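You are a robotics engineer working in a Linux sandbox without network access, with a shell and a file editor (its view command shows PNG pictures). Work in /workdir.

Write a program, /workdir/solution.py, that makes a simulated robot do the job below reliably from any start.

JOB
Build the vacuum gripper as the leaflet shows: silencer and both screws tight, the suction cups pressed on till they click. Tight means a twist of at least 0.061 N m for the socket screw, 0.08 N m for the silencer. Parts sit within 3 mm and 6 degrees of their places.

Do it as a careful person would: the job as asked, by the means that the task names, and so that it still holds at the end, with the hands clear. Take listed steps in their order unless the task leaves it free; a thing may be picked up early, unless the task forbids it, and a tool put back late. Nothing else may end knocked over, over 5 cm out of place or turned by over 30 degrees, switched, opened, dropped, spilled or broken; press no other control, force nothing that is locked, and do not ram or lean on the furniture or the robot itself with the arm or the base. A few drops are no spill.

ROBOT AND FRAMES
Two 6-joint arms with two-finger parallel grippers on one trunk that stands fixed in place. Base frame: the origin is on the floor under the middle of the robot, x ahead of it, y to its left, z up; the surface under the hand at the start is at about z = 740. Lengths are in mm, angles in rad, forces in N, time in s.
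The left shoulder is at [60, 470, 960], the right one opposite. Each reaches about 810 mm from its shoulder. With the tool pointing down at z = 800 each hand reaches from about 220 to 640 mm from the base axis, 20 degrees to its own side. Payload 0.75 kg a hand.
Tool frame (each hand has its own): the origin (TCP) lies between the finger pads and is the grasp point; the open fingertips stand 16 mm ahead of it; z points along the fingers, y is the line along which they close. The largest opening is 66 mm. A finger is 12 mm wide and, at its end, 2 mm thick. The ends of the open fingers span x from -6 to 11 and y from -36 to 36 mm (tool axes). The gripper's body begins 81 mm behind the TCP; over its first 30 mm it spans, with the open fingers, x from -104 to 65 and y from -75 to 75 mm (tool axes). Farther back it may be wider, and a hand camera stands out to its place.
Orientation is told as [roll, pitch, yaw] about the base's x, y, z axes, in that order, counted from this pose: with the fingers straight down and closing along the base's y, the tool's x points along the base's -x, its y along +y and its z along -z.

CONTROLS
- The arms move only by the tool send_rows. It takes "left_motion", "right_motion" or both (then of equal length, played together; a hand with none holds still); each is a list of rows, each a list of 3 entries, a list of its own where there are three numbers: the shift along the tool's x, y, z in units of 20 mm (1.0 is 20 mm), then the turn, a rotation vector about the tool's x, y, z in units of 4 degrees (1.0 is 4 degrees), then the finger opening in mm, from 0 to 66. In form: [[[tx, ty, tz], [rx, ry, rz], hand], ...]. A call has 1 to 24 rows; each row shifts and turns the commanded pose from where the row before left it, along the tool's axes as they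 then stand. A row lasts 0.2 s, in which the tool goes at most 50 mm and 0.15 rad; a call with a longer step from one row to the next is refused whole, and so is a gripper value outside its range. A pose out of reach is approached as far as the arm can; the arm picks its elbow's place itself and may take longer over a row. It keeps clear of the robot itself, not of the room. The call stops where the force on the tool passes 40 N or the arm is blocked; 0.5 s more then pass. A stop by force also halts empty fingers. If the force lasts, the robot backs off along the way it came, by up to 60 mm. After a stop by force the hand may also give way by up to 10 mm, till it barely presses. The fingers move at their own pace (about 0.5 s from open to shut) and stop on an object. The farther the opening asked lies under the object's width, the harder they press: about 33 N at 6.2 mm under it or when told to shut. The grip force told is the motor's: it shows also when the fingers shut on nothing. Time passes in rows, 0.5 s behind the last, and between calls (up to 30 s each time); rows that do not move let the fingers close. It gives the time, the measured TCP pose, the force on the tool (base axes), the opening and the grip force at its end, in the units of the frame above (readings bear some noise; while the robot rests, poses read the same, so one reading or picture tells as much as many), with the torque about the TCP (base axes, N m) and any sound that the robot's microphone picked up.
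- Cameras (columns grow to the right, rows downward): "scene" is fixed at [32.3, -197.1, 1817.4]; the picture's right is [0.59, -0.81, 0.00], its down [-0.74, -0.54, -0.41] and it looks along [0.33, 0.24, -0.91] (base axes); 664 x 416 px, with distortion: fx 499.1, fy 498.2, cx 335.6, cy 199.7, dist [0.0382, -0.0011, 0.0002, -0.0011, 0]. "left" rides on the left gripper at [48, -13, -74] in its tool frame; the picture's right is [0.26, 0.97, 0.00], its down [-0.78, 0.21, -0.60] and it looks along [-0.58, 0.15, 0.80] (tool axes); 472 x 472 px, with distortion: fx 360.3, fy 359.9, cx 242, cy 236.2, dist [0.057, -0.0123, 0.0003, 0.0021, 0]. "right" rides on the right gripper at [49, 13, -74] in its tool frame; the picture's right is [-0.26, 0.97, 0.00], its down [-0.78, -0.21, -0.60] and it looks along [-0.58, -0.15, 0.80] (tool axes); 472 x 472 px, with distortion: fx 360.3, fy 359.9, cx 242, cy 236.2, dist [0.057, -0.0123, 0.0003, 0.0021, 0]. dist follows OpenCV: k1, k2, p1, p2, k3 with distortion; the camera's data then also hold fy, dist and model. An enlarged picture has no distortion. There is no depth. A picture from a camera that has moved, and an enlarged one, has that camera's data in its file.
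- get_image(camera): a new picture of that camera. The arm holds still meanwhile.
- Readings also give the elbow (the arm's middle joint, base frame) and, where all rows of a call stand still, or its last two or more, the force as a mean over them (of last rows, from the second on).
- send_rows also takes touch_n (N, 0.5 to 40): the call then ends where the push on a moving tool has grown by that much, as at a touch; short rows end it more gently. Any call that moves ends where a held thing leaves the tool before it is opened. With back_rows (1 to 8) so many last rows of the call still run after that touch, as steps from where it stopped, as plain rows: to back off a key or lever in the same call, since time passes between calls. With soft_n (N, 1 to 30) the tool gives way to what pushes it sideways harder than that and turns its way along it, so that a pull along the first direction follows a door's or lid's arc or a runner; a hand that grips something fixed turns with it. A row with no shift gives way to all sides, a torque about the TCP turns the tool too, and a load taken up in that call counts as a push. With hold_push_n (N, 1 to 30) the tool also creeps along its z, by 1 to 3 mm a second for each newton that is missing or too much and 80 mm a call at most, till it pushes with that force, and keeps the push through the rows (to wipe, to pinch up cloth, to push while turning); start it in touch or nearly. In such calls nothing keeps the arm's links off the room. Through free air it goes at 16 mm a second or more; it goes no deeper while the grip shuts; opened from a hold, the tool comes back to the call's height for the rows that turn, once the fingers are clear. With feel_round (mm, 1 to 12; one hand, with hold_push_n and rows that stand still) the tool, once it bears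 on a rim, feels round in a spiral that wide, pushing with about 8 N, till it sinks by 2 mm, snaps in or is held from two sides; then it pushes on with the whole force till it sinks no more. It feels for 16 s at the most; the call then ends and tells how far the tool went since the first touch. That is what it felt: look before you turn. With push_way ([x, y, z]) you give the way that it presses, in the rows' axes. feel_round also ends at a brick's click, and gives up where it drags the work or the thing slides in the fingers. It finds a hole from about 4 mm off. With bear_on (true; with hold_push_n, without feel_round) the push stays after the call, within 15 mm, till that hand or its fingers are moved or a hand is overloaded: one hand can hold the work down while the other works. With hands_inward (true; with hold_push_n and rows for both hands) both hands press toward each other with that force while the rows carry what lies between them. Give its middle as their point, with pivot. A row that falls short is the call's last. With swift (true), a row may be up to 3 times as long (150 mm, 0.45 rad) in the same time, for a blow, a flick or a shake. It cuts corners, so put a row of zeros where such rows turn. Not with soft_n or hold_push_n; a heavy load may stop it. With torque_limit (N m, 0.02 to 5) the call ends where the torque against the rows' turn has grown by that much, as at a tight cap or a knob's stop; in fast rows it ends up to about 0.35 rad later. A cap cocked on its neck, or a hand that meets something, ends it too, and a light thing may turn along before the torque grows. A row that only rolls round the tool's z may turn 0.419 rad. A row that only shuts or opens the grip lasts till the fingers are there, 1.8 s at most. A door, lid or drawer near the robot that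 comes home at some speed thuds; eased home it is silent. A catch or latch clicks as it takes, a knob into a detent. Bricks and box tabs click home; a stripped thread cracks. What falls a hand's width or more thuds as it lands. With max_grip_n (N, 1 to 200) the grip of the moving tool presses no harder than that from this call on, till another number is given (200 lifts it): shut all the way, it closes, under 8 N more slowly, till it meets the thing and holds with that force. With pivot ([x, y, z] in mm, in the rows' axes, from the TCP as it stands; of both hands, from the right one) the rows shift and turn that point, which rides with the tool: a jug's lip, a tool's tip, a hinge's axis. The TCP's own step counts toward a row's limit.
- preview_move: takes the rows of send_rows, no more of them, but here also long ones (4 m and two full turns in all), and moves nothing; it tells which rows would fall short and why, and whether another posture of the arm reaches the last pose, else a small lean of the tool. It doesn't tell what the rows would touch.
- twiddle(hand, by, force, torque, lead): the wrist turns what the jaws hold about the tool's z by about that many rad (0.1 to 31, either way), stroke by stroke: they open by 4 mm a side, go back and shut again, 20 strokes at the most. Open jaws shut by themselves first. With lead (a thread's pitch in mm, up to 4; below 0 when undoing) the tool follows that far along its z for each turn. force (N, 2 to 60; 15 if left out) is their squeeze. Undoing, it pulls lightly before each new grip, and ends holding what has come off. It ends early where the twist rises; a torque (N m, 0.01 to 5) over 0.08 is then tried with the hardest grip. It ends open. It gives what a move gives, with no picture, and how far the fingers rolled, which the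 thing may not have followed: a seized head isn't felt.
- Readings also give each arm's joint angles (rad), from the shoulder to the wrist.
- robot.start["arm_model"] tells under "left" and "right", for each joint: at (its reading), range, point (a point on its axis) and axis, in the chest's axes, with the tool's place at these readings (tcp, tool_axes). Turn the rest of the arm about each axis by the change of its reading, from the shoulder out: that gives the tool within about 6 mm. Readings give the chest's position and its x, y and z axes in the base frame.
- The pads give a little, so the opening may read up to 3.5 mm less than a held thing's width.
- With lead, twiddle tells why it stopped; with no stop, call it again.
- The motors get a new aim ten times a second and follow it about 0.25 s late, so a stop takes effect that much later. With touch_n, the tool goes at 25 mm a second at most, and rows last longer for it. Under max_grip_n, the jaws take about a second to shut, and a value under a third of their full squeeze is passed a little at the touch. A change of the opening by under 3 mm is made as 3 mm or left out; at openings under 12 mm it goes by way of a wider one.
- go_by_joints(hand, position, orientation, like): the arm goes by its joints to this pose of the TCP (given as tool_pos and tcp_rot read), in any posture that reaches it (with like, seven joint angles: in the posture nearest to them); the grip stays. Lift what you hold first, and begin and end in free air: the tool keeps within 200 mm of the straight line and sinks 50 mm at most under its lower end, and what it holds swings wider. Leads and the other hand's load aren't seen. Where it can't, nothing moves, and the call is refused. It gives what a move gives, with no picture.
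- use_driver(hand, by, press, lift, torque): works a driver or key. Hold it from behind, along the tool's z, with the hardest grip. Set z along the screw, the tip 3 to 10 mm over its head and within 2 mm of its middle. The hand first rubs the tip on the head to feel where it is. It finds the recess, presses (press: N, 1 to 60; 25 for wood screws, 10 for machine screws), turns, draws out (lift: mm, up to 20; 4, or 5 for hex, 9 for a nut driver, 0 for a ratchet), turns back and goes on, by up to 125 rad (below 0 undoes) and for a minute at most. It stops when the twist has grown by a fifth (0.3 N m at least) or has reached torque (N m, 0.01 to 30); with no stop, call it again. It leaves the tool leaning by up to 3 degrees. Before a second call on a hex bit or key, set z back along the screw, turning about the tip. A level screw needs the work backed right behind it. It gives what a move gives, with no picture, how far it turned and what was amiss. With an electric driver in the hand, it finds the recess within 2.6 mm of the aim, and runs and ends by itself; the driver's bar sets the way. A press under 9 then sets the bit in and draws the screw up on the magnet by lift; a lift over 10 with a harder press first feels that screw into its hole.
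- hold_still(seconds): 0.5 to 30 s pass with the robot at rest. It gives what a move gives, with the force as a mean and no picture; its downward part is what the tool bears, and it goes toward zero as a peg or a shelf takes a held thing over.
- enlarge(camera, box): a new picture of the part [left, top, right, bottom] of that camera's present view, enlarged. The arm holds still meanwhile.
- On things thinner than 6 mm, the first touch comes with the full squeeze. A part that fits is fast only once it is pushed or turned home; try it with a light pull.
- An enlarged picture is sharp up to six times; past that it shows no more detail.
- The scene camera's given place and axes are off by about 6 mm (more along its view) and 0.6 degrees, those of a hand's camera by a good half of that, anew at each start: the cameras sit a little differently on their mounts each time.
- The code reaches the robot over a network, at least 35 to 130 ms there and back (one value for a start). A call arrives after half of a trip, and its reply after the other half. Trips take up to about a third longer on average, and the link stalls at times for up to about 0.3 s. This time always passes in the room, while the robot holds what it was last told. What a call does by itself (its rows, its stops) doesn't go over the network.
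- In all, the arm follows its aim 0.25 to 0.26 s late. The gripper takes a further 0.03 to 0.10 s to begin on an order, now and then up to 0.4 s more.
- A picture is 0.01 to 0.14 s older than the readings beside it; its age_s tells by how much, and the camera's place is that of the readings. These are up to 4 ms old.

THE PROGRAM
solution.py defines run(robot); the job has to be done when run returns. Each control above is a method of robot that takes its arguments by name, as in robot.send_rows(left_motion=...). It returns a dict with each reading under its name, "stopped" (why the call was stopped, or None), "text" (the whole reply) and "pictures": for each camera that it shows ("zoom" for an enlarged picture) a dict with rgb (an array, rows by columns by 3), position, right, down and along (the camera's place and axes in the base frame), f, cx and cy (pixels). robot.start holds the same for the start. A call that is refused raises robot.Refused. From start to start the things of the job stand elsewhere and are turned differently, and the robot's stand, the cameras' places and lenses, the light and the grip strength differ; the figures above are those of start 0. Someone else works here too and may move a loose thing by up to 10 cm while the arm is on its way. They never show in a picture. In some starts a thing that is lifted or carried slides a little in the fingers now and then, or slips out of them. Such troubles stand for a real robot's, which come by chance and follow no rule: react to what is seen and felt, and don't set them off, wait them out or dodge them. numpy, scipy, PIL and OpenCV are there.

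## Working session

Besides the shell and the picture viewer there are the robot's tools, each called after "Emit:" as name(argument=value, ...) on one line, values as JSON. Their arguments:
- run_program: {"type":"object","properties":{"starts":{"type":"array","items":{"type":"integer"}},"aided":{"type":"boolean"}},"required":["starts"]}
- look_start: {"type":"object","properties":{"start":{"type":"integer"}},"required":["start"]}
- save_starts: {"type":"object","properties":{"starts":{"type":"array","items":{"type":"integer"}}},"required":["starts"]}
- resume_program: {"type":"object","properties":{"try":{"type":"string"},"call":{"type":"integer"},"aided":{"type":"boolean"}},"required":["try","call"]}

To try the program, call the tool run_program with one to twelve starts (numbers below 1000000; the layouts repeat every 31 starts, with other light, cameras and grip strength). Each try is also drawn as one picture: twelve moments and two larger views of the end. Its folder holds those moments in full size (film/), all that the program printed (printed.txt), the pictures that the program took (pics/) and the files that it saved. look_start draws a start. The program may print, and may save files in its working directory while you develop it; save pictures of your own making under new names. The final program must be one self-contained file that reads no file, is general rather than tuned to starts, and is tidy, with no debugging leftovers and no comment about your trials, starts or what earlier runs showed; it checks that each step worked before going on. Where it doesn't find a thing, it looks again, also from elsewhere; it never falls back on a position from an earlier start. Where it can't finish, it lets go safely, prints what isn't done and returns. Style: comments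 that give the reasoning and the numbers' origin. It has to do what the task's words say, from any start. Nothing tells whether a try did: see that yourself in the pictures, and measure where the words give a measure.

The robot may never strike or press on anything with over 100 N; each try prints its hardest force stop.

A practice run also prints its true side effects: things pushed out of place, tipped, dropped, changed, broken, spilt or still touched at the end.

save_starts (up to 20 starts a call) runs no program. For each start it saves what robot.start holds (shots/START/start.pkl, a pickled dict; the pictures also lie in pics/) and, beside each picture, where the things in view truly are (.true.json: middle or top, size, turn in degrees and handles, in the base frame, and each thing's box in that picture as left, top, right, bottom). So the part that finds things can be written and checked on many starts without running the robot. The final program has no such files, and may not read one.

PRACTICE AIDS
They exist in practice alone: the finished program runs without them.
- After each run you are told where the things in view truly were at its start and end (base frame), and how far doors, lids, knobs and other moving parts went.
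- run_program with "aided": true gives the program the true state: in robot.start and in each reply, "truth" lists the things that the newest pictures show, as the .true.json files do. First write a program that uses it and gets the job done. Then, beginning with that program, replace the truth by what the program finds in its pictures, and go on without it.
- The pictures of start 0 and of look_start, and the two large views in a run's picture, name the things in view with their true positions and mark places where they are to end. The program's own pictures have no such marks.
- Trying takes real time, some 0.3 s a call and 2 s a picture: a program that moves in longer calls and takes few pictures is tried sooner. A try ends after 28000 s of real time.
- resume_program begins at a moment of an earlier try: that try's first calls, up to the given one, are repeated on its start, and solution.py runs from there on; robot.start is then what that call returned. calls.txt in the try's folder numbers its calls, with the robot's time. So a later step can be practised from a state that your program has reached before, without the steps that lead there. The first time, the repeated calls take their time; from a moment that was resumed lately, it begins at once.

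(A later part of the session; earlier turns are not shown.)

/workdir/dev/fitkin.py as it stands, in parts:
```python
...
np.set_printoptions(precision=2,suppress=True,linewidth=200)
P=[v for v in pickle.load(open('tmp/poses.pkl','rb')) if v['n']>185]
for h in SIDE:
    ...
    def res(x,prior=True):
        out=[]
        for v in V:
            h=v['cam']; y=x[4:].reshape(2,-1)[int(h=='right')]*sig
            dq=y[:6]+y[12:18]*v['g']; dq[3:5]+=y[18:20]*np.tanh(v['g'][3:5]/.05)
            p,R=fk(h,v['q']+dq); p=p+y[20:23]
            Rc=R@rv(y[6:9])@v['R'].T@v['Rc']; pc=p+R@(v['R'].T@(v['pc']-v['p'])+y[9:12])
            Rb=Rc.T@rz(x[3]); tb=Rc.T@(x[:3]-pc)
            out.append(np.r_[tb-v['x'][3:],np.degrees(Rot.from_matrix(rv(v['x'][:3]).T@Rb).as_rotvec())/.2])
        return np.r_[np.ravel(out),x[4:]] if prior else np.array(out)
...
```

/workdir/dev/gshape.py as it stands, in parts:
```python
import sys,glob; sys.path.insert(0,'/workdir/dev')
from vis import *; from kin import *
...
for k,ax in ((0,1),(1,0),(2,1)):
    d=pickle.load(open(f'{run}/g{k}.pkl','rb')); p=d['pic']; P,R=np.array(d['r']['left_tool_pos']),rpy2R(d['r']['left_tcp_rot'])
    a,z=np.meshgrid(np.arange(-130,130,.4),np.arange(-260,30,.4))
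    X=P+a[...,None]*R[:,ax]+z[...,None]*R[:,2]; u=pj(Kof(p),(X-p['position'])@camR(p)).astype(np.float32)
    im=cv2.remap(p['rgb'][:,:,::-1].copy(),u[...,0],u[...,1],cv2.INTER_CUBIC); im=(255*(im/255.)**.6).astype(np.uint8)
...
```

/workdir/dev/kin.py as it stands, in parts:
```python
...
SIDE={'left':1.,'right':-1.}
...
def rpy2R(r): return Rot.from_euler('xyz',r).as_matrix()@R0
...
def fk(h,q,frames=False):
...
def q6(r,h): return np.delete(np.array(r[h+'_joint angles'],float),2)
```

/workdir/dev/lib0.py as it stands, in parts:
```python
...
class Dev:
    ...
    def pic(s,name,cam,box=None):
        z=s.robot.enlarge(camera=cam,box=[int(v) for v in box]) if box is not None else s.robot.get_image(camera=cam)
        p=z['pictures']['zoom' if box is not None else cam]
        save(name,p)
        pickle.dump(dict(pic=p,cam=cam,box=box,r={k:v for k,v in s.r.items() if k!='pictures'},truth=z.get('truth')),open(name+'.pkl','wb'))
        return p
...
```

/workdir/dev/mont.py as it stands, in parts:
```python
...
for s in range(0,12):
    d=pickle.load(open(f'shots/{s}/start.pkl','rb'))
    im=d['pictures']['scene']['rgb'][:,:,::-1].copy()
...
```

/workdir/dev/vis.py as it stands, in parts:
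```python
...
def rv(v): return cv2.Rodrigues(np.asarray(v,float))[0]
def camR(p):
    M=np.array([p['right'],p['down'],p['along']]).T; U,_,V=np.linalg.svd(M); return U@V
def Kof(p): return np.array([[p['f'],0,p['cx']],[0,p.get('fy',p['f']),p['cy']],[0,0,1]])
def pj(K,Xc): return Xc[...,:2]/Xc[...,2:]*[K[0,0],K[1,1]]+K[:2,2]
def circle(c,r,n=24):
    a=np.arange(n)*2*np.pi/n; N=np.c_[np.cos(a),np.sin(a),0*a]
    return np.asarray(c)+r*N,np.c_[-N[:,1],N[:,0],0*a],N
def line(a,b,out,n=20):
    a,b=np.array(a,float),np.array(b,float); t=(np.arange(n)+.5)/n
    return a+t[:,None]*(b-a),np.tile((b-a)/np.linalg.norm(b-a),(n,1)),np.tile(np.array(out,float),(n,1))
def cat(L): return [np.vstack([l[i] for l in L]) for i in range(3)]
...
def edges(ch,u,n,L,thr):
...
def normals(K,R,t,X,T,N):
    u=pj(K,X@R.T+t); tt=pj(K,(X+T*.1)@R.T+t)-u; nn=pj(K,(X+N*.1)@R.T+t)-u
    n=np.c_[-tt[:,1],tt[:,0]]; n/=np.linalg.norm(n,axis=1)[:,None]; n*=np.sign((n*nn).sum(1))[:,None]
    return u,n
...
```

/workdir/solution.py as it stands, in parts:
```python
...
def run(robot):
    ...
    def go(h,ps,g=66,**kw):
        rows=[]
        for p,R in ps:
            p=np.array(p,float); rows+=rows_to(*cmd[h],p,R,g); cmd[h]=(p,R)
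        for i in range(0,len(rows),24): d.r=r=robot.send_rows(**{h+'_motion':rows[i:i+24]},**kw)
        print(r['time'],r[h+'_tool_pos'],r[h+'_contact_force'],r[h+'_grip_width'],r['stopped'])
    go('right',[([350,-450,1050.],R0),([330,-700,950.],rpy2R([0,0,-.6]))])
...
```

View /workdir/tmp/m.png

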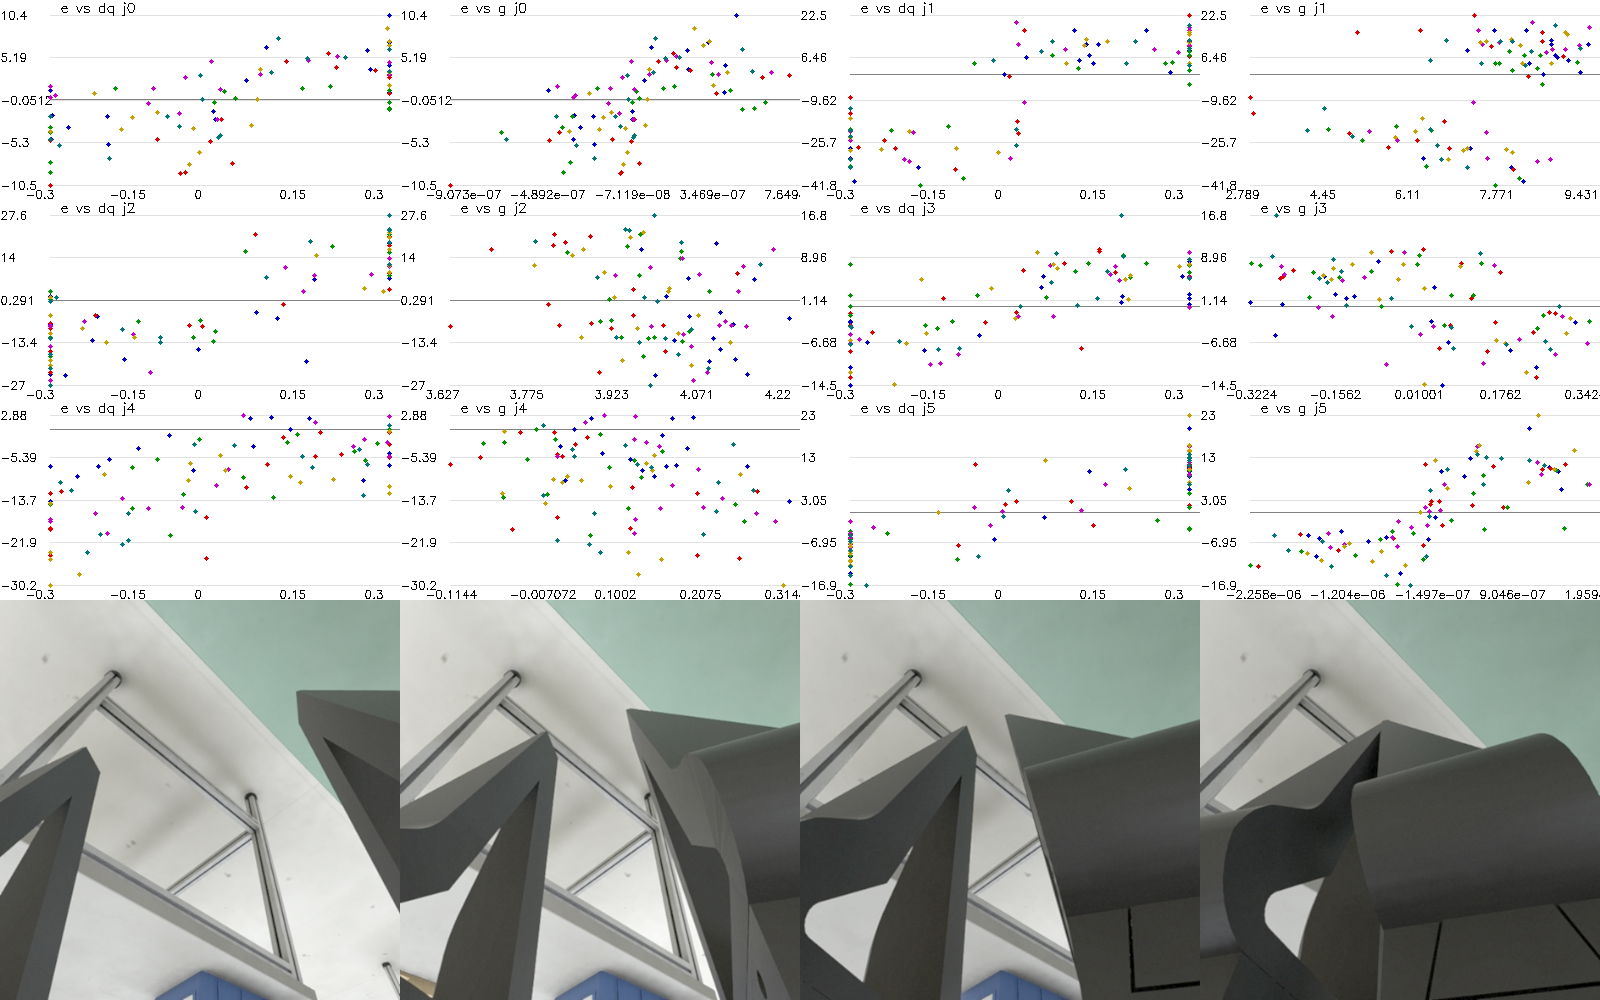

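```bash
cd /workdir; grep -A3 "right_ft_torque: \[0.12, -0.04" -m1 runs/004_start0/printed.txt >/dev/null; grep -n "'pictures'\]" runs/004_start0/printed.txt | cut -c1-300; cat > dev/fitfinger.py <<'E'
import sys,glob; sys.path.insert(0,'/workdir/dev')
from vis import *; from kin import *
np.set_printoptions(precision=3,suppress=True,linewidth=200)
def model(D,w):
    x1,x2,y0,ax,ay,bx,by,yo=D; L=[]
    for s in(1,-1):
        y=w/2+y0
        L+=[line([x1-1,s*y,16],[x2+1,s*y,16],[0,0,1],8),line([x2+ax*2,s*(y+ay*2),14],[x2+ax*26,s*(y+ay*26),-10],[-1,0,0],14),line([x1+bx*2,s*(y+yo+by*2),14],[x1+bx*22,s*(y+yo+by*22),-6],[1,0,1],14)]
    return cat(L)
V=[]
def add(p,h,r,key):
    K=Kof(p); g=p['rgb'].astype(np.float32).mean(2)
    if 'dist' in p: g=cv2.undistort(g,K,np.array(p['dist']))
    R=rpy2R(r[h+'_tcp_rot'])
    V.append(dict(K=K,ch=-cv2.GaussianBlur(np.minimum(g,75),(0,0),.8),Rm=R.T@camR(p),t=R.T@(p['position']-r[h+'_tool_pos']),w=r[h+'_grip_width'],x=np.zeros(6),h=h,key=key))
for s in range(31):
    d=pickle.load(open(f'shots/{s}/start.pkl','rb'))
    for h in SIDE: add(d['pictures'][h],h,d,s)
for h in SIDE: print(h,np.mean([v['t'] for v in V if v['h']==h],0),np.std([v['t'] for v in V if v['h']==h],0),np.std([v['Rm'] for v in V if v['h']==h],0).max())
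D=np.array([7.5,-2.5,0,-.39,.07,.39,.4,1.]); sg=np.r_[[.0035]*3,[2.5]*3]
def RT(v,x): R=(v['Rm']@rv(x[:3])).T; return R,-R@(v['t']+x[3:])
for L in (25,15,8,4,3,2,2):
    A=np.zeros((8,8));g=np.zeros(8)
    for v in V:
        X,T,N=model(D,v['w']); u,n=normals(v['K'],*RT(v,v['x']),X,T,N); e,ok,_=edges(v['ch'],u,n,L,4)
        def res(x,X=X):
            R,t=RT(v,x); return np.r_[((pj(v['K'],X[ok]@R.T+t)-e[ok])*n[ok]).sum(1),x/sg*.3]
        s=least_squares(res,v['x'],loss='cauchy',f_scale=max(1,L/4),x_scale=sg); v['x']=s.x
        r=res(s.x); v['rms']=np.median(abs(r)); w=1/(1+(r/max(1,L/4))**2)
        Jx=np.array([(res(s.x+1e-5*k)-r)/1e-5 for k in np.eye(6)]).T; Jd=np.array([(res(s.x,model(D+1e-4*k,v['w'])[0])-r)/1e-4 for k in np.eye(8)]).T
        Jx*=w[:,None]**.5;Jd*=w[:,None]**.5; Jd-=Jx@np.linalg.lstsq(Jx,Jd,rcond=None)[0]
        A+=Jd.T@Jd; g+=Jd.T@(r*w**.5)
    A[5,5]+=1e9
    D=D-np.linalg.solve(A,g); print(D,np.median([v['rms'] for v in V]))
for h in SIDE: print(h,np.mean([v['x'][3:] for v in V if v['h']==h],0),np.std([v['x'][3:] for v in V if v['h']==h],0))
for v in V:
    if v['key'] in(0,8,19): print(v['key'],v['h'],v['x'][3:],round(v['rms'],2))
E
python3 dev/fitfinger.py
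```

```text
68:2.477344274520874 taken ['stopped', 'text', 'taken', 'truth', 'pictures']
left [ 48.621 -12.805 -74.371] [0.277 0.22  0.164] 0.0008173126651515333
right [ 48.686  12.844 -73.572] [0.479 0.594 0.156] 0.0010044868753720166
[11.941  6.001 -6.824 -0.305  0.103  0.39  -0.323 21.702] 1.825527731512682
[13.112  9.124 -6.406 -0.438  0.134  0.39  -0.346 22.677] 0.5144886756826853
[14.068  9.575 -5.484 -0.368  0.088  0.39  -0.289 22.638] 0.3868560184789831
[13.048  8.767 -4.874 -0.346  0.08   0.39  -0.387 25.563] 0.1984386878423016
[12.113  8.323 -4.602 -0.335  0.081  0.39  -0.37  26.083] 0.17576595352422533
[11.301  7.942 -4.311 -0.342  0.087  0.39  -0.315 26.229] 0.12744457338378218
[10.426  7.318 -4.001 -0.347  0.091  0.39  -0.279 26.284] 0.12852064219979062
left [0.023 1.162 1.85 ] [4.338 2.866 4.698]
right [ 0.371 -1.126  2.177] [3.722 2.512 4.594]
0 left [ 8.488 -4.309  4.106] 0.23
0 right [-3.018  0.921  0.165] 0.15
8 left [-5.583  3.904 -0.504] 0.16
8 right [-2.007 -1.011 11.593] 0.12
19 left [-4.835 -2.321  0.748] 0.04
19 right [-0.072  1.288  0.054] 0.09
```

```bash
cd /workdir; python3 - <<'E'
import sys,glob; sys.path.insert(0,'/workdir/dev')
from vis import *; from kin import *
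np.set_printoptions(precision=3,suppress=True,linewidth=200)
for h in SIDE:
    A=[];B=[];C=[];M=[]
    for s in range(31):
        d=pickle.load(open(f'shots/{s}/start.pkl','rb')); p=d['pictures'][h]
        P,R=fk(h,q6(d,h)); A.append(R.T@(p['position']-P))
        P2,R2=fk(h,np.delete(d['arm_model'][h]['at'],2)); B.append(R2.T@(p['position']-P2)); M.append(R2.T@camR(p))
        C.append(P2-d[h+'_tool_pos'])
    print(h,np.mean(A,0),np.std(A,0),np.mean(B,0),np.std(B,0),np.mean(C,0),np.std(C,0),np.std(M,0).max()); print(np.round(np.mean(M,0),4).tolist())
# finger corners by hand (start 0 right): on plane z=16
Rm=np.array([[-0.2554, -0.7759, -0.5768], [0.9668, -0.2054, -0.1518], [-0.0007, -0.5965, 0.8026]]); t=np.array([48.6,12.85,-73.6])
for u in ((123,207),(138,235),(364,148),(364,183)):
    r=Rm@[(u[0]-242)/360,(u[1]-236)/360,1]; print(t+r*(16-t[2])/r[2])
E
sed -e "s/Rc=R@rv(y\[6:9\])@v\['R'\].T@v\['Rc'\]; pc=p+R@(v\['R'\].T@(v\['pc'\]-v\['p'\])+y\[9:12\])/v0=[w for w in V if w['cam']==h][0]; Rc=R@rv(y[6:9])@v0['R'].T@v0['Rc']; pc=p+R@(v0['R'].T@(v0['pc']-v0['p'])+y[9:12])/" -e "s/for mode in (.*/for mode in ('off',):/" dev/fitkin.py > tmp/fk2.py; python3 tmp/fk2.py | grep rms
```

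```text
left [ 48.606 -12.829 -74.235] [0.305 0.243 0.349] [ 48.604 -12.85  -74.297] [0.254 0.193 0.093] [-0.078  0.03   0.033] [0.094 0.104 0.109] 0.0007706867926745672
[[0.257, -0.7751, -0.5772], [0.9664, 0.2062, 0.1533], [0.0002, -0.5972, 0.8021]]
right [ 48.738  12.87  -73.535] [0.562 0.584 0.285] [ 48.684  12.894 -73.504] [0.5   0.522 0.133] [-0.042 -0.01   0.035] [0.095 0.112 0.098] 0.0007331809231568124
[[-0.2565, -0.7752, -0.5773], [0.9666, -0.2058, -0.1531], [-0.0001, -0.5972, 0.8021]]
[  3.333 -35.045  16.   ]
[ -7.186 -35.102  16.   ]
[ 3.838 34.211 16.   ]
[-6.671 33.592 16.   ]
start0/ [394.94 -99.12 803.65  -1.57] rms [0.78 0.48 0.61 0.15 0.14 0.09]
start8/ [391.45  -1.46 802.67  -1.57] rms [0.36 0.27 0.29 0.09 0.08 0.06]
start19/ [434.97  57.67 802.8   -1.56] rms [0.37 0.39 0.36 0.07 0.07 0.14]
```

```bash
cd /workdir; python3 - <<'E'
s=open('dev/fitfinger.py').read()
s=s.replace("D=np.array([7.5,-2.5,0,-.39,.07,.39,.4,1.])","D=np.array([5.3,-5.3,0,-.39,.07,.39,.4,.3])")
s=s.replace("for L in (25,15,8,4,3,2,2):","""for v in V:
    X,T,N=model(D,v['w']); best=(-1e9,0)
    for dz in (-6,-3,0,3,6):
        u,n=normals(v['K'],*RT(v,np.r_[0,0,0,0,0,dz]),X,T,N)
        for dx in range(-9,10):
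            for dy in range(-9,10):
                x=np.r_[0,0,0,dx,dy,dz]*1.; R,t=RT(v,x); u=pj(v['K'],X@R.T+t)
                a=np.clip(u-3*n,0,471).astype(int);b=np.clip(u+3*n,0,471).astype(int)
                sc=np.clip(v['ch'][a[:,1],a[:,0]]-v['ch'][b[:,1],b[:,0]],-20,20).sum()
                if sc>best[0]: best=(sc,x)
    v['x']=best[1]
for L in (6,5,4,3,2,2,2,2):""")
open('dev/fitfinger.py','w').write(s)
E
python3 dev/fitfinger.py | tail -10
```

```text
[ 7.574 -0.792 -0.033 -0.336  0.092  0.39  -0.184  6.009] 0.2809815243986602
[ 6.975 -1.223  0.069 -0.325  0.087  0.39  -0.162  6.349] 0.16983125160785184
left [-0.323 -0.107  1.016] [4.384 2.396 3.232]
right [-0.181 -0.222 -0.076] [2.627 1.834 2.992]
0 left [-1.206 -0.794 -1.171] 0.14
0 right [0.007 0.215 2.723] 0.16
8 left [0.78  0.946 3.999] 0.21
8 right [-4.136  1.664  0.751] 0.14
19 left [-0.    -3.967  1.561] 0.09
19 right [-1.629 -1.45   1.618] 0.18
```

```bash
cd /workdir; python3 - <<'E'
s=open('dev/fitfinger.py').read()
s=s[:s.index("for s in range(31):")]+'''
for g in (66,45,25,12):
    d=pickle.load(open(f'runs/010_start8/f{g:02d}.pkl','rb')); add(d['pic'],'right',d['r'],g); V[-1]['rgb']=d['pic']['rgb']
Rm=np.array([[-0.2565, -0.7752, -0.5773], [0.9666, -0.2058, -0.1531], [-0.0001, -0.5972, 0.8021]]); t0=np.array([48.65,12.87,-73.5])
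x=np.r_[5.3,-5.3,0,-.39,.07,.39,.4,.3,-5.5,1.2,0]
def RT(x): R=(Rm@rv(Rm.T@np.radians([-.23,-.15,-.07]))).T; return R,-R@(t0+x[8:])
for L in (10,6,4,3,2,2):
    E=[]
    for v in V:
        X,T,N=model(x[:8],v['w']); u,n=normals(v['K'],*RT(x),X,T,N); E.append((*edges(v['ch'],u,n,L,4)[:2],n))
    def res(x):
        R,t=RT(x); return np.r_[np.concatenate([((pj(v['K'],model(x[:8],v['w'])[0][ok]@R.T+t)-e[ok])*n[ok]).sum(1) for v,(e,ok,n) in zip(V,E)]),(x[0]+x[1])*10]
    s=least_squares(res,x,loss='cauchy',f_scale=max(.7,L/4)); x=s.x; print(x,np.median(abs(s.fun)))
out=[]
for v in V:
    im=cv2.resize((255*(v['rgb'][90:300,60:400,::-1]/255.)**.6).astype(np.uint8),None,fx=2,fy=2,interpolation=cv2.INTER_CUBIC); R,t=RT(x)
    for u in pj(v['K'],model(x[:8],v['w'])[0]@R.T+t): cv2.circle(im,(int((u[0]-60+.5)*2),int((u[1]-90+.5)*2)),1,(0,0,255),-1)
    out.append(im)
cv2.imwrite('tmp/m.png',np.hstack(out[::2]))
'''
open('dev/fitfinger2.py','w').write(s)
E
python3 dev/fitfinger2.py
```

```text
[ 3.738 -3.738  0.336 -0.453  0.125  0.306 -0.364 22.552 -8.525  2.076 -0.444] 1.0162364156465908
[  9.488  -9.488   0.051  -0.425   0.133  -0.162   1.201 -18.114 -14.058   2.09    0.024] 0.27956706484160787
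[  6.454  -6.454   0.097  -0.385   0.111  -0.035   1.083  -7.829 -11.003   2.072  -0.081] 0.3362235403032652
[ 3.391 -3.391  0.088 -0.367  0.103  0.369 -0.017  9.921 -7.929  2.054 -0.044] 0.268571405434318
[ 3.981 -3.981  0.07  -0.368  0.104  0.295  0.131  7.584 -8.553  2.056 -0.016] 0.23801158523865784
[ 4.403 -4.403  0.05  -0.368  0.105  0.244  0.273  5.247 -9.003  2.043  0.101] 0.23113742215665403
```

View /workdir/tmp/m.png

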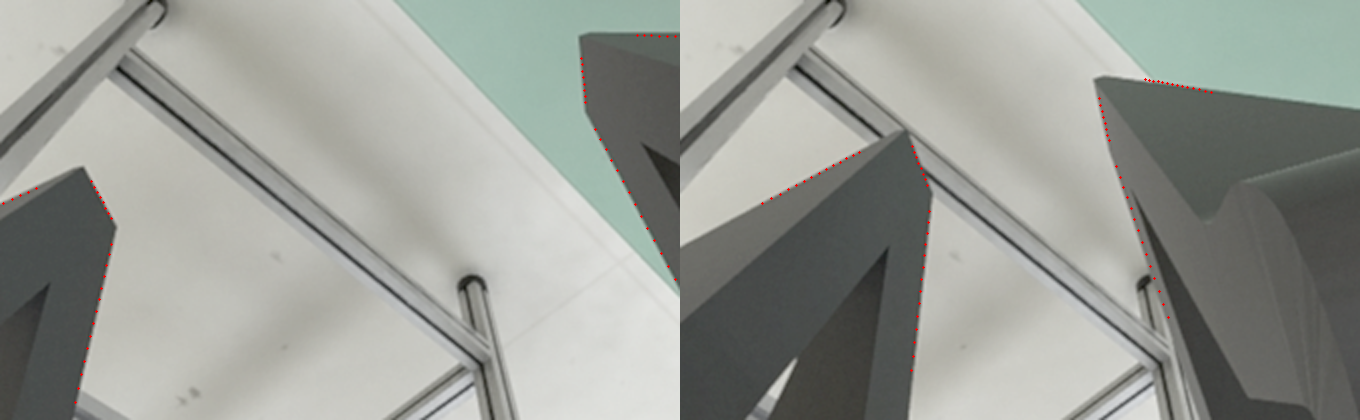

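```bash
cd /workdir; sed -i 's/x1,x2,y0,ax,ay,bx,by,yo=D; L=\[\]/x1,x2,y0,ax,ay,bx,by,yo=D; bx=-ax; yo=0.9; L=[]/; s/A\[5,5\]+=1e9/A[5,5]+=1e9;A[7,7]+=1e9/' dev/fitfinger.py dev/fitfinger2.py; sed -i 's/for g in (66,45,25,12)/for g in (66,45)/' dev/fitfinger2.py; python3 dev/fitfinger2.py | tail -1;  python3 dev/fitfinger.py | tail -9
```

```text
[-31580.352  31580.352      6.82      -0.367      0.103   -214.046    184.984   2453.093  31600.274      1.904     68.934] 0.06690750416402125
[ 8.729 -1.229  0.415 -0.351  0.094  0.39  -0.262  0.3  ] 0.2279265808475297
left [-0.35   0.068 -0.193] [2.745 2.261 3.092]
right [-0.446 -0.334 -1.074] [2.748 2.08  2.935]
0 left [ 1.756  0.403 -0.06 ] 0.2
0 right [1.885 0.092 0.147] 0.18
8 left [-1.522  0.929  1.863] 0.21
8 right [-4.27   1.463  0.078] 0.39
19 left [-0.836 -1.804  0.297] 0.12
19 right [-1.768 -1.48   0.586] 0.07
```

```bash
cd /workdir; sed -i 's/bx=-ax; yo=0.9; L=\[\]/x1=7.5;x2=-2.5;by=0.3; yo=0.9; L=[]/' dev/fitfinger2.py; sed -i 's/for g in (66,45)/for g in (66,45,25)/; s/,(x\[0\]+x\[1\])\*10\]/,x[[0,1,6,7]]*.001]/; s/x=np.r_\[5.3,-5.3,0,-.39,.07,.39,.4,.3,-5.5,1.2,0\]/x=np.r_[0,0,0,-.367,.1,.24,0,0,-6,2,0]/; s/for L in (10,6,4,3,2,2)/for L in (6,4,3,2,2)/' dev/fitfinger2.py; python3 dev/fitfinger2.py | tail -1
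python3 - <<'E'
import sys,glob; sys.path.insert(0,'/workdir/dev')
from vis import *
P={v['f']:v for v in pickle.load(open('tmp/poses.pkl','rb'))}
def rect(f,org,ea,eb,ra,rb,s=.25):
    v=P[f]; p=pickle.load(open(f,'rb'))['pic']
    a,b=np.meshgrid(np.arange(*ra,s),np.arange(*rb,s))
    X=np.array(org)+a[...,None]*np.array(ea)+b[...,None]*np.array(eb); u=pj(Kof(p),X@rv(v['x'][:3]).T+v['x'][3:]).astype(np.float32)
    im=cv2.remap(p['rgb'][:,:,::-1].copy(),u[...,0],u[...,1],cv2.INTER_CUBIC); im=(255*(im/255.)**.5).astype(np.uint8)
    for x in range(ra[0],ra[1],10):
        cv2.putText(im,str(x),(int((x-ra[0])/s)-8,12),0,.35,(0,255,255))
        for y in range(rb[0],rb[1],10):
            cv2.circle(im,(int((x-ra[0])/s),int((y-rb[0])/s)),1,(0,255,255),-1); cv2.putText(im,str(y),(0,int((y-rb[0])/s)+4),0,.35,(0,255,255))
    return im
# port triangulation
A=np.zeros((3,3));b=np.zeros(3);rays=[]
for f,v in P.items():
    if v['n']<200: continue
    p=pickle.load(open(f,'rb'))['pic'];K=Kof(p);R,t=rv(v['x'][:3]),v['x'][3:]
    g=cv2.GaussianBlur(p['rgb'].astype(np.float32).mean(2),(0,0),2); u=pj(K,R@[112,0,-4]+t).astype(int)
    if min(u)<30 or max(u)>440: continue
    w=g[u[1]-22:u[1]+23,u[0]-22:u[0]+23]; m=w<(w.min()+np.median(w))/2; lab,_=ndi.label(m); y,x=np.nonzero(lab==lab.flat[w.argmin()])
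    d=R.T@np.linalg.solve(K,[x.mean()+u[0]-22,y.mean()+u[1]-22,1]); d/=np.linalg.norm(d); rays.append((-R.T@t,d))
s=least_squares(lambda X:np.concatenate([np.cross(X-c,d) for c,d in rays]),[112,0,-4],loss='cauchy',f_scale=.2); print(s.x,len(rays),np.median(abs(s.fun)))
f='runs/008_start8/v%02d.pkl'
z=s.x[2]
cv2.imwrite('tmp/m.png',np.hstack([rect(f%12,[0,0,z],[1,0,0],[0,1,0],(50,140),(-50,40)),rect(f%2,[0,-52,0],[1,0,0],[0,0,-1],(20,110),(-40,50)),rect(f%6,[0,-13,0],[1,0,0],[0,0,-1],(50,140),(-40,50)),rect(f%6,[0,0,-62],[1,0,0],[0,1,0],(-60,60),(-70,20))]))
E
```

```text
[ 0.     0.    -0.094 -0.376  0.105  0.209 -0.    -0.    -7.452  1.969  0.485] 0.22585679114819268
[ 1.11989253e+02  7.02745148e-02 -9.99351110e+00] 58 0.065200616027834
```

View /workdir/tmp/m.png

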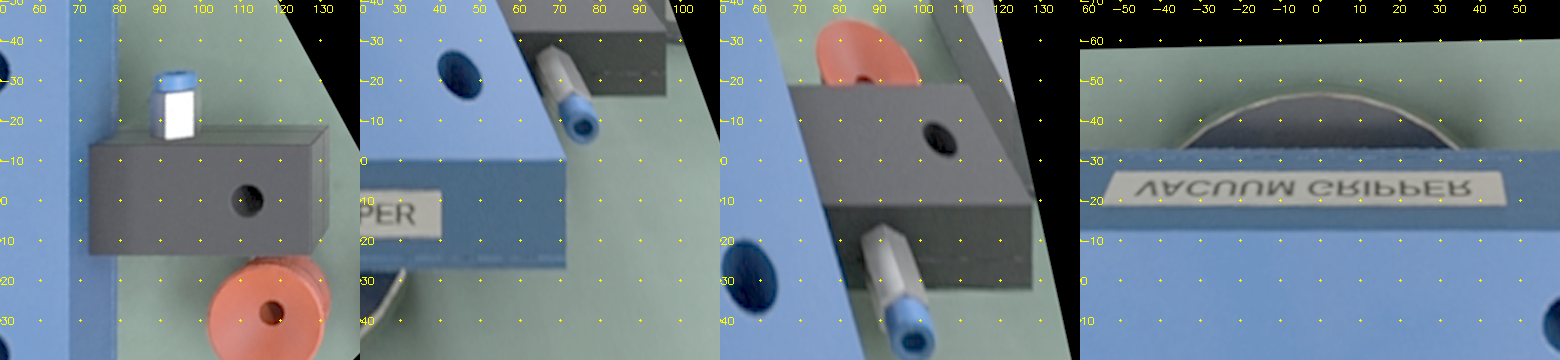

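```bash
cd /workdir
mkdir -p src; cat > src/10_base.py <<'E'
"""Builds the vacuum gripper of the leaflet: silencer, four stems, keeper, two screws, four cups.

Poses are 4 x 4 matrices in the base frame; lengths are in mm and angles in rad.
"""
import itertools

import cv2
import numpy as np
from scipy import ndimage
from scipy.optimize import least_squares, minimize
from scipy.spatial.transform import Rotation

# ---------------------------------------------------------------------------------------------
# Geometry
# ---------------------------------------------------------------------------------------------

UP = np.array([0.0, 0.0, 1.0])
TOOL_DOWN = np.diag([-1.0, 1.0, -1.0])  # the tool's axes at roll = pitch = yaw = 0


class Trouble(Exception):
    """A step did not work; whoever catches it looks again, tries anew or gives up."""


def frame(turn=None, place=(0, 0, 0)):
    pose = np.eye(4)
    if turn is not None:
        pose[:3, :3] = turn
    pose[:3, 3] = place
    return pose


def inverse(pose):
    return frame(pose[:3, :3].T, -pose[:3, :3].T @ pose[:3, 3])


def apply(pose, points):
    return np.asarray(points, float) @ pose[:3, :3].T + pose[:3, 3]


def shifted(pose, by):
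    return frame(pose[:3, :3], pose[:3, 3] + by)


def raised(pose, height):
    return shifted(pose, UP * height)


def turn_by(vector):
    return cv2.Rodrigues(np.asarray(vector, float))[0]


def turn_vector(turn):
    return Rotation.from_matrix(turn).as_rotvec()


def nudged(pose, step):
    """The pose after a small shift (step[:3]) and turn (step[3:]) in its own axes."""
    return pose @ frame(turn_by(step[3:]), step[:3])


def about_y(angle):
    c, s = np.cos(angle), np.sin(angle)
    return np.array([[c, 0, s], [0, 1.0, 0], [-s, 0, c]])


def about_z(angle):
    c, s = np.cos(angle), np.sin(angle)
    return np.array([[c, -s, 0], [s, c, 0], [0, 0, 1.0]])


def length(vector):
    return float(np.linalg.norm(vector))


def unit(vectors):
    vectors = np.asarray(vectors, float)
    return vectors / np.maximum(np.linalg.norm(vectors, axis=-1, keepdims=True), 1e-9)


def angle_between(a, b):
    return float(np.arccos(np.clip(unit(a) @ unit(b), -1, 1)))


def bearing(vector):
    return float(np.arctan2(vector[1], vector[0]))


def wrapped(angle):
    return (angle + np.pi) % (2 * np.pi) - np.pi


def turn_onto(a, b):
    """The shortest turn that takes direction a to direction b."""
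    return turn_by(unit(np.cross(a, b)) * angle_between(a, b))


def between(a, b, share):
    """The pose that share of the way along the straight line from pose a to pose b."""
    turn = a[:3, :3] @ turn_by(share * turn_vector(a[:3, :3].T @ b[:3, :3]))
    return frame(turn, a[:3, 3] + share * (b[:3, 3] - a[:3, 3]))


def tool_turn(heading, tilt):
    """Tool axes with a level closing line and the fingers leaning by tilt toward heading."""
    return about_z(heading) @ about_y(-tilt) @ TOOL_DOWN


# ---------------------------------------------------------------------------------------------
# Arm kinematics. The lengths and ranges are those of robot.start["arm_model"]; its third joint
# has no range and is left out.
# ---------------------------------------------------------------------------------------------

SIDE = {"left": 1.0, "right": -1.0}
UPPER_ARM, ELBOW_CRANK, FOREARM, HAND = 305.85, 0.196, 300.0, 199.7
JOINT_LOW = np.array([-3.0, -1.75, 0.1, -3.0, -1.8, -2.9])
JOINT_HIGH = np.array([3.0, 1.2, 3.05, 3.0, 2.15, 2.9])


def shoulder(hand):
    return np.array([60.0, 470.0 * SIDE[hand], 960.0])


def chain(hand, q):
    """The tool's pose, and a point on and the direction of each joint's axis."""
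    mirror = -SIDE[hand]
    waist = about_z(mirror * q[0])
    start = shoulder(hand)
    elbow = start + waist @ about_y(q[1] + ELBOW_CRANK)[:, 2] * UPPER_ARM
    forearm = waist @ about_y(q[1] + q[2]) @ about_z(mirror * q[3])
    wrist = elbow + forearm[:, 2] * FOREARM
    tool = forearm @ about_y(q[4]) @ about_z(mirror * q[5])
    points = np.array([start, start, elbow, wrist, wrist, wrist])
    axes = np.array([mirror * UP, waist[:, 1], waist[:, 1], mirror * forearm[:, 2],
                     forearm[:, 1], mirror * tool[:, 2]])
    return frame(tool, wrist + tool[:, 2] * HAND), points, axes


def forward(hand, q):
    return chain(hand, q)[0]


def levers(hand, q):
    """How far the TCP goes for each rad of each joint (3 x 6)."""
    pose, points, axes = chain(hand, q)
    return np.cross(axes, pose[:3, 3] - points).T


def stretch(hand, pose):
    """The distance from the shoulder to the wrist."""
    return length(pose[:3, 3] - pose[:3, 2] * HAND - shoulder(hand))


def backward(hand, pose):
    """The elbow-up joint angles for a tool pose; one out of reach gives the stretched arm."""
    mirror = -SIDE[hand]
    wrist = pose[:3, 3] - pose[:3, 2] * HAND - shoulder(hand)
    span = min(length(wrist), UPPER_ARM + FOREARM - 0.5)
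    slope = np.arctan2(length(wrist[:2]), wrist[2])
    upper = slope - np.arccos((UPPER_ARM**2 + span**2 - FOREARM**2) / (2 * UPPER_ARM * span))
    fore = slope + np.arccos((FOREARM**2 + span**2 - UPPER_ARM**2) / (2 * FOREARM * span))
    rest = (about_z(bearing(wrist)) @ about_y(fore)).T @ pose[:3, :3]
    return np.array([mirror * bearing(wrist), upper - ELBOW_CRANK, fore - upper + ELBOW_CRANK,
                     mirror * np.arctan2(rest[1, 2], rest[0, 2]),
                     np.arccos(np.clip(rest[2, 2], -1, 1)),
                     mirror * np.arctan2(rest[2, 1], -rest[2, 0])])


E
cat > dev/build.py <<'E'
import sys,glob,re,base64,os
# build.py            -> final (no #DEV lines);  build.py devfile [state.pkl] -> with dev hooks
src=''.join(open(f).read() for f in sorted(glob.glob('/workdir/src/*.py')))
if len(sys.argv)>1:
    src+=open('/workdir/dev/hooks.py').read()
    if len(sys.argv)>2: src+='\nSTATE=%r\n'%base64.b64encode(open(sys.argv[2],'rb').read())
    src+=open(sys.argv[1]).read()
else:
    src=''.join(l for l in src.splitlines(True) if not l.rstrip().endswith('#DEV')).rstrip()+'\n'
open(os.environ.get('OUT','/workdir/solution.py'),'w').write(src)
compile(src,'solution.py','exec')
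E
echo "import pickle" > dev/hooks.py
cat > dev/x_fric.py <<'E'
def run(robot):
    r=robot.start; log=[]; rng=np.random.default_rng(0)
    aim={h:frame(TOOL_DOWN,r[h+'_tool_pos']) for h in SIDE}
    def row(a,b):
        d=inverse(a)@b; return [list(d[:3,3]/20),list(np.degrees(turn_vector(d[:3,:3]))/4),66]
    def go(T,tag):
        n=max(max(length(T[h][:3,3]-aim[h][:3,3])/45,length(turn_vector((inverse(T[h])@aim[h])[:3,:3]))/.14) for h in SIDE); n=max(3,int(n)+1)
        kw={h+'_motion':[row(between(aim[h],T[h],i/n),between(aim[h],T[h],(i+1)/n)) for i in range(n)]+[row(T[h],T[h])] for h in SIDE}
        r=robot.send_rows(**kw); aim.update(T)
        log.append(dict(tag=tag,aim=dict(aim),r={k:v for k,v in r.items() if k not in('pictures','truth','text')}))
    for rad,z,tilt in ((300,950,0),(380,900,0),(460,900,0),(520,900,0),(560,900,0),(600,900,.5),(480,900,.5)):
        q={h:backward(h,frame(tool_turn(-SIDE[h]*.75,tilt),np.r_[(shoulder(h)+about_z(-SIDE[h]*.6)@[rad,0,0])[:2],z])) for h in SIDE}
        go({h:forward(h,q[h]) for h in SIDE},'go')
        for sg in (1,1,-1,-1,1,1,-1,-1):
            for h in SIDE: q[h]=q[h]+sg*np.array([-.03,-.07,.05,.04,.04,.04])
            go({h:forward(h,q[h]) for h in SIDE},sg)
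    pickle.dump(log,open('log.pkl','wb'))
    h='right'
    for z in (780,860):
      for rad in (585,590,594,598,602,606):
        T=frame(TOOL_DOWN,np.r_[(shoulder(h)+about_z(.3)@[rad,0,0])[:2],z])
        print(round(stretch(h,T)),robot.preview_move(right_motion=[row(aim[h],T)])['text'][58:82],end=';')
E
python3 dev/build.py dev/x_fric.py
```

```text
(no output)
```

Emit:
run_program(starts=[4,15], aided=true)

```text
start 4: the program ran to its end; ended at 94 s after 75 calls; force stops 0; side effects: none; picture: runs/011_start4/film.png
truly, at the start (base frame, mm): brass stem middle [569.0, 348.0, 766.0], turned -65.0 degrees; brass stem middle [484.0, -165.0, 766.0], turned 175.0 degrees; brass stem middle [419.0, 61.0, 766.0], turned -138.0 degrees; brass stem middle [402.0, -60.0, 766.0], turned -165.0 degrees; keeper middle [659.0, 106.0, 756.0], turned -106.0 degrees; suction cup middle [374.0, -227.0, 754.0], turned -108.0 degrees; suction cup middle [553.0, -212.0, 754.0], turned -6.0 degrees; suction cup middle [622.0, -205.0, 754.0], turned 44.0 degrees; suction cup middle [652.0, -89.0, 754.0], turned -69.0 degrees; socket screw middle [605.0, -332.0, 763.0], turned -73.0 degrees; socket screw middle [614.0, -364.0, 763.0], turned -73.0 degrees; silencer middle [482.0, -423.0, 761.0], turned 113.0 degrees; silencer block middle [420.0, -150.0, 747.0], turned -90.0 degrees; peg board middle [460.0, -310.0, 747.0], turned -90.0 degrees; stem board middle [460.0, 220.0, 751.0], turned -90.0 degrees; hex driver middle [628.0, -412.0, 807.0], turned -73.0 degrees
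truly, at the end (base frame, mm): brass stem middle [569.0, 348.0, 766.0], turned -65.0 degrees; brass stem middle [484.0, -165.0, 766.0], turned 175.0 degrees; brass stem middle [419.0, 61.0, 766.0], turned -138.0 degrees; brass stem middle [402.0, -60.0, 766.0], turned -165.0 degrees; keeper middle [659.0, 106.0, 756.0], turned -106.0 degrees; suction cup middle [374.0, -227.0, 754.0], turned -108.0 degrees; suction cup middle [553.0, -212.0, 754.0], turned -6.0 degrees; suction cup middle [622.0, -205.0, 754.0], turned 44.0 degrees; suction cup middle [652.0, -89.0, 754.0], turned -69.0 degrees; silencer middle [482.0, -423.0, 761.0], turned 113.0 degrees; stem board middle [460.0, 220.0, 751.0], turned -90.0 degrees; silencer block middle [420.0, -150.0, 747.0], turned -90.0 degrees; peg board middle [460.0, -310.0, 747.0], turned -90.0 degrees; keeper rest middle [659.0, 106.0, 746.0], turned -106.0 degrees; screw block middle [618.0, -375.0, 755.0], turned -73.0 degrees; hex driver middle [628.0, -412.0, 807.0], turned -73.0 degrees
585 ;590 ;594 ;598 ;602 ;606 end (1 is at the shoulde;593 ;598 ;602 ;606 ;610 tched; short by 5.0 mm a;614 end (1 is at the shoulde;

start 15: the program ran to its end; ended at 92 s after 75 calls; force stops 0; side effects: none; picture: runs/011_start15/film.png
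truly, at the start (base frame, mm): brass stem middle [486.0, 134.0, 766.0], turned -102.0 degrees; brass stem middle [446.0, 97.0, 766.0], turned 57.0 degrees; brass stem middle [672.0, 177.0, 766.0], turned -101.0 degrees; brass stem middle [362.0, 319.0, 766.0], turned -44.0 degrees; keeper middle [577.0, 287.0, 756.0], turned -108.0 degrees; suction cup middle [395.0, -352.0, 754.0], turned 25.0 degrees; suction cup middle [453.0, 41.0, 754.0], turned 88.0 degrees; suction cup middle [478.0, -216.0, 762.0], turned -114.0 degrees; suction cup middle [683.0, -148.0, 754.0], turned 54.0 degrees; socket screw middle [575.0, -195.0, 763.0], turned -89.0 degrees; socket screw middle [576.0, -228.0, 763.0], turned -89.0 degrees; stem board middle [460.0, 320.0, 751.0], turned -90.0 degrees; silencer block middle [420.0, -50.0, 747.0], turned -90.0 degrees; peg board middle [461.0, -177.0, 747.0], turned -82.0 degrees; hex driver middle [577.0, -279.0, 807.0], turned -89.0 degrees
truly, at the end (base frame, mm): brass stem middle [486.0, 134.0, 766.0], turned -102.0 degrees; brass stem middle [446.0, 97.0, 766.0], turned 57.0 degrees; brass stem middle [672.0, 177.0, 766.0], turned -101.0 degrees; brass stem middle [362.0, 319.0, 766.0], turned -44.0 degrees; keeper middle [577.0, 287.0, 756.0], turned -108.0 degrees; suction cup middle [395.0, -352.0, 754.0], turned 25.0 degrees; suction cup middle [453.0, 41.0, 754.0], turned 88.0 degrees; suction cup middle [478.0, -216.0, 762.0], turned -114.0 degrees; suction cup middle [683.0, -148.0, 754.0], turned 54.0 degrees; socket screw middle [575.0, -195.0, 763.0], turned -89.0 degrees; socket screw middle [576.0, -228.0, 763.0], turned -89.0 degrees; silencer middle [420.0, 187.0, 761.0], turned 82.0 degrees; hex driver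 middle [577.0, -279.0, 807.0], turned -89.0 degrees; peg board middle [461.0, -177.0, 747.0], turned -82.0 degrees; stem board middle [460.0, 320.0, 751.0], turned -90.0 degrees; screw block middle [576.0, -240.0, 755.0], turned -89.0 degrees
585 ;590 ;594 ;598 ;602 ;606 end (1 is at the shoulde;593 ;598 ;602 ;606 ;610 tched; short by 5.0 mm a;614 end (1 is at the shoulde;
```

```bash
cd /workdir; cat > dev/anfric.py <<'E'
import glob,pickle
exec(open('src/10_base.py').read())
np.set_printoptions(precision=0,suppress=True,linewidth=220)
for f in sorted(glob.glob('runs/011*/log.pkl')):
    L=pickle.load(open(f,'rb'))
    for h in SIDE:
        print(f,h)
        for k in range(0,len(L),9):
            E=[];Q=[]
            for l in L[k+1:k+9]:
                r=l['r']; q=np.delete(r[h+'_joint angles'],2); E.append((backward(h,l['aim'][h])-q)*1000); Q.append(q)
            E=np.array(E); s=np.array([l['tag'] for l in L[k+1:k+9]]); a,b=E[s>0].mean(0),E[s<0].mean(0)
            p=chain(h,np.mean(Q,0))[1]
            print(' r_e %3d r_w %3d'%(length((p[2]-p[0])[:2]),length((p[3]-p[0])[:2])),'half',(a-b)/2*[-1,-1,1,1,1,1],'mid',(a+b)/2,'sd',(E[:4]-E[4:]).std(0)*7)
E
python3 dev/anfric.py
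```

```text
runs/011_start15/log.pkl left
 r_e   1 r_w 281 half [ 4. 15.  7.  2.  2.  4.] mid [  1.   0.   6.   1. -14.   2.] sd [19. 15. 21.  9. 14. 23.]
 r_e  97 r_w 363 half [ 3. 16.  7.  2.  2.  2.] mid [  2.  -4.   4.   0. -14.   1.] sd [13. 10. 13.  6. 25. 19.]
 r_e 165 r_w 447 half [ 3. 20.  8.  2.  2.  3.] mid [  2. -14.   8.   0. -14.   2.] sd [22. 24. 30. 31. 34. 34.]
 r_e 215 r_w 509 half [ 3. 22.  8.  2.  2.  4.] mid [  0. -17.   7.   0. -13.   1.] sd [21. 16. 23. 18. 24. 29.]
 r_e 252 r_w 552 half [ 4. 24.  7.  2.  1.  4.] mid [  2. -22.  13.  -0. -16.   2.] sd [ 7. 25. 84. 17. 63. 20.]
 r_e 210 r_w 495 half [ 3. 21.  7.  0.  3.  3.] mid [  0. -19.  11.   3. -19.  -2.] sd [11. 23. 53. 37. 40. 22.]
 r_e 114 r_w 370 half [ 3. 18.  7.  3.  4.  1.] mid [  2.  -6.   3.   3. -16.   1.] sd [18. 18. 17. 37. 16. 59.]
runs/011_start15/log.pkl right
 r_e   1 r_w 281 half [ 2. 14.  7.  2.  2.  4.] mid [  5.  -0.   4.  -7. -14.  11.] sd [12. 18.  8.  9. 13. 28.]
 r_e  97 r_w 364 half [ 4. 17.  7.  4.  3.  1.] mid [  0.  -5.   5.  -7. -16.   5.] sd [14. 20. 14. 30. 12. 25.]
 r_e 165 r_w 446 half [ 2. 18.  6.  2.  3.  5.] mid [  1. -12.   6.  -8. -15.   5.] sd [ 9.  6. 27. 35. 25. 24.]
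 r_e 216 r_w 509 half [ 4. 20.  6.  2.  3.  2.] mid [  1. -18.   9.  -6. -16.   5.] sd [ 6. 28. 42. 13. 22. 27.]
 r_e 252 r_w 552 half [ 3. 21.  5.  2.  5.  3.] mid [ -0. -21.  11.  -6. -17.   1.] sd [24. 22. 41. 27. 25.  8.]
 r_e 209 r_w 495 half [ 3. 23.  8.  2.  2.  3.] mid [  1. -18.   6.  -7. -18.   4.] sd [12. 18. 28. 25. 22. 15.]
 r_e 114 r_w 370 half [ 3. 18.  7.  3.  2.  0.] mid [  2.  -6.   5.  -9. -19.   9.] sd [19. 13. 22. 24.  6. 36.]
runs/011_start4/log.pkl left
 r_e   1 r_w 281 half [ 3. 15.  8.  1.  5.  4.] mid [  2.   1.   5.  -3. -15.   5.] sd [19. 10. 21. 12. 32. 35.]
 r_e  97 r_w 363 half [ 3. 19.  8.  1.  4.  4.] mid [  1.  -4.   4.  -3. -14.   3.] sd [ 6. 20. 32. 20. 16. 15.]
 r_e 165 r_w 446 half [ 3. 20.  8.  1.  3.  5.] mid [  3. -11.   6.  -6. -14.   6.] sd [12. 10. 15. 16. 16. 27.]
 r_e 215 r_w 509 half [ 3. 21.  6.  2.  4.  3.] mid [  1. -16.   9.  -4. -14.   4.] sd [12. 28. 44. 21. 42. 38.]
 r_e 252 r_w 552 half [ 3. 23.  5.  2.  4.  4.] mid [  0. -22.  16.  -4. -18.   2.] sd [ 7. 25. 36. 12. 18. 30.]
 r_e 209 r_w 494 half [ 3. 23.  8.  3.  4.  3.] mid [  2. -16.   6.  -7. -17.   5.] sd [ 0. 17. 34.  6. 20.  8.]
 r_e 114 r_w 370 half [ 4. 18.  6.  4.  4.  1.] mid [  0.  -6.   5.  -2. -17.   1.] sd [19. 28.  9. 23. 26. 51.]
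runs/011_start4/log.pkl right
 r_e   1 r_w 281 half [ 2. 13.  8.  2.  3.  3.] mid [  3.  -0.   3.  -2. -15.   3.] sd [ 8. 11. 21. 16. 25. 12.]
 r_e  97 r_w 363 half [ 3. 15.  7.  2.  3.  2.] mid [ -0.  -5.   3.  -1. -16.  -0.] sd [16. 27. 42. 23. 35. 34.]
 r_e 165 r_w 446 half [ 3. 18.  8.  2.  3.  3.] mid [ -1. -13.   6.  -2. -14.   1.] sd [ 9. 25. 35.  6. 14. 16.]
 r_e 216 r_w 510 half [ 3. 21.  9.  2.  3.  4.] mid [  2. -21.  10.  -3. -16.   2.] sd [17. 19. 34. 13. 28. 23.]
 r_e 253 r_w 552 half [ 3. 22.  9.  3.  4.  3.] mid [  0. -24.  13.  -2. -18.   1.] sd [18. 21. 32. 20. 27. 16.]
 r_e 210 r_w 495 half [ 4. 20.  9.  3.  1.  1.] mid [  1. -18.   6.  -1. -16.   2.] sd [10. 26. 59. 16. 43. 28.]
 r_e 114 r_w 371 half [ 3. 17.  9.  1.  3.  3.] mid [  0.  -8.   5.   2. -19.  -2.] sd [14. 15. 20. 43. 27. 46.]
```

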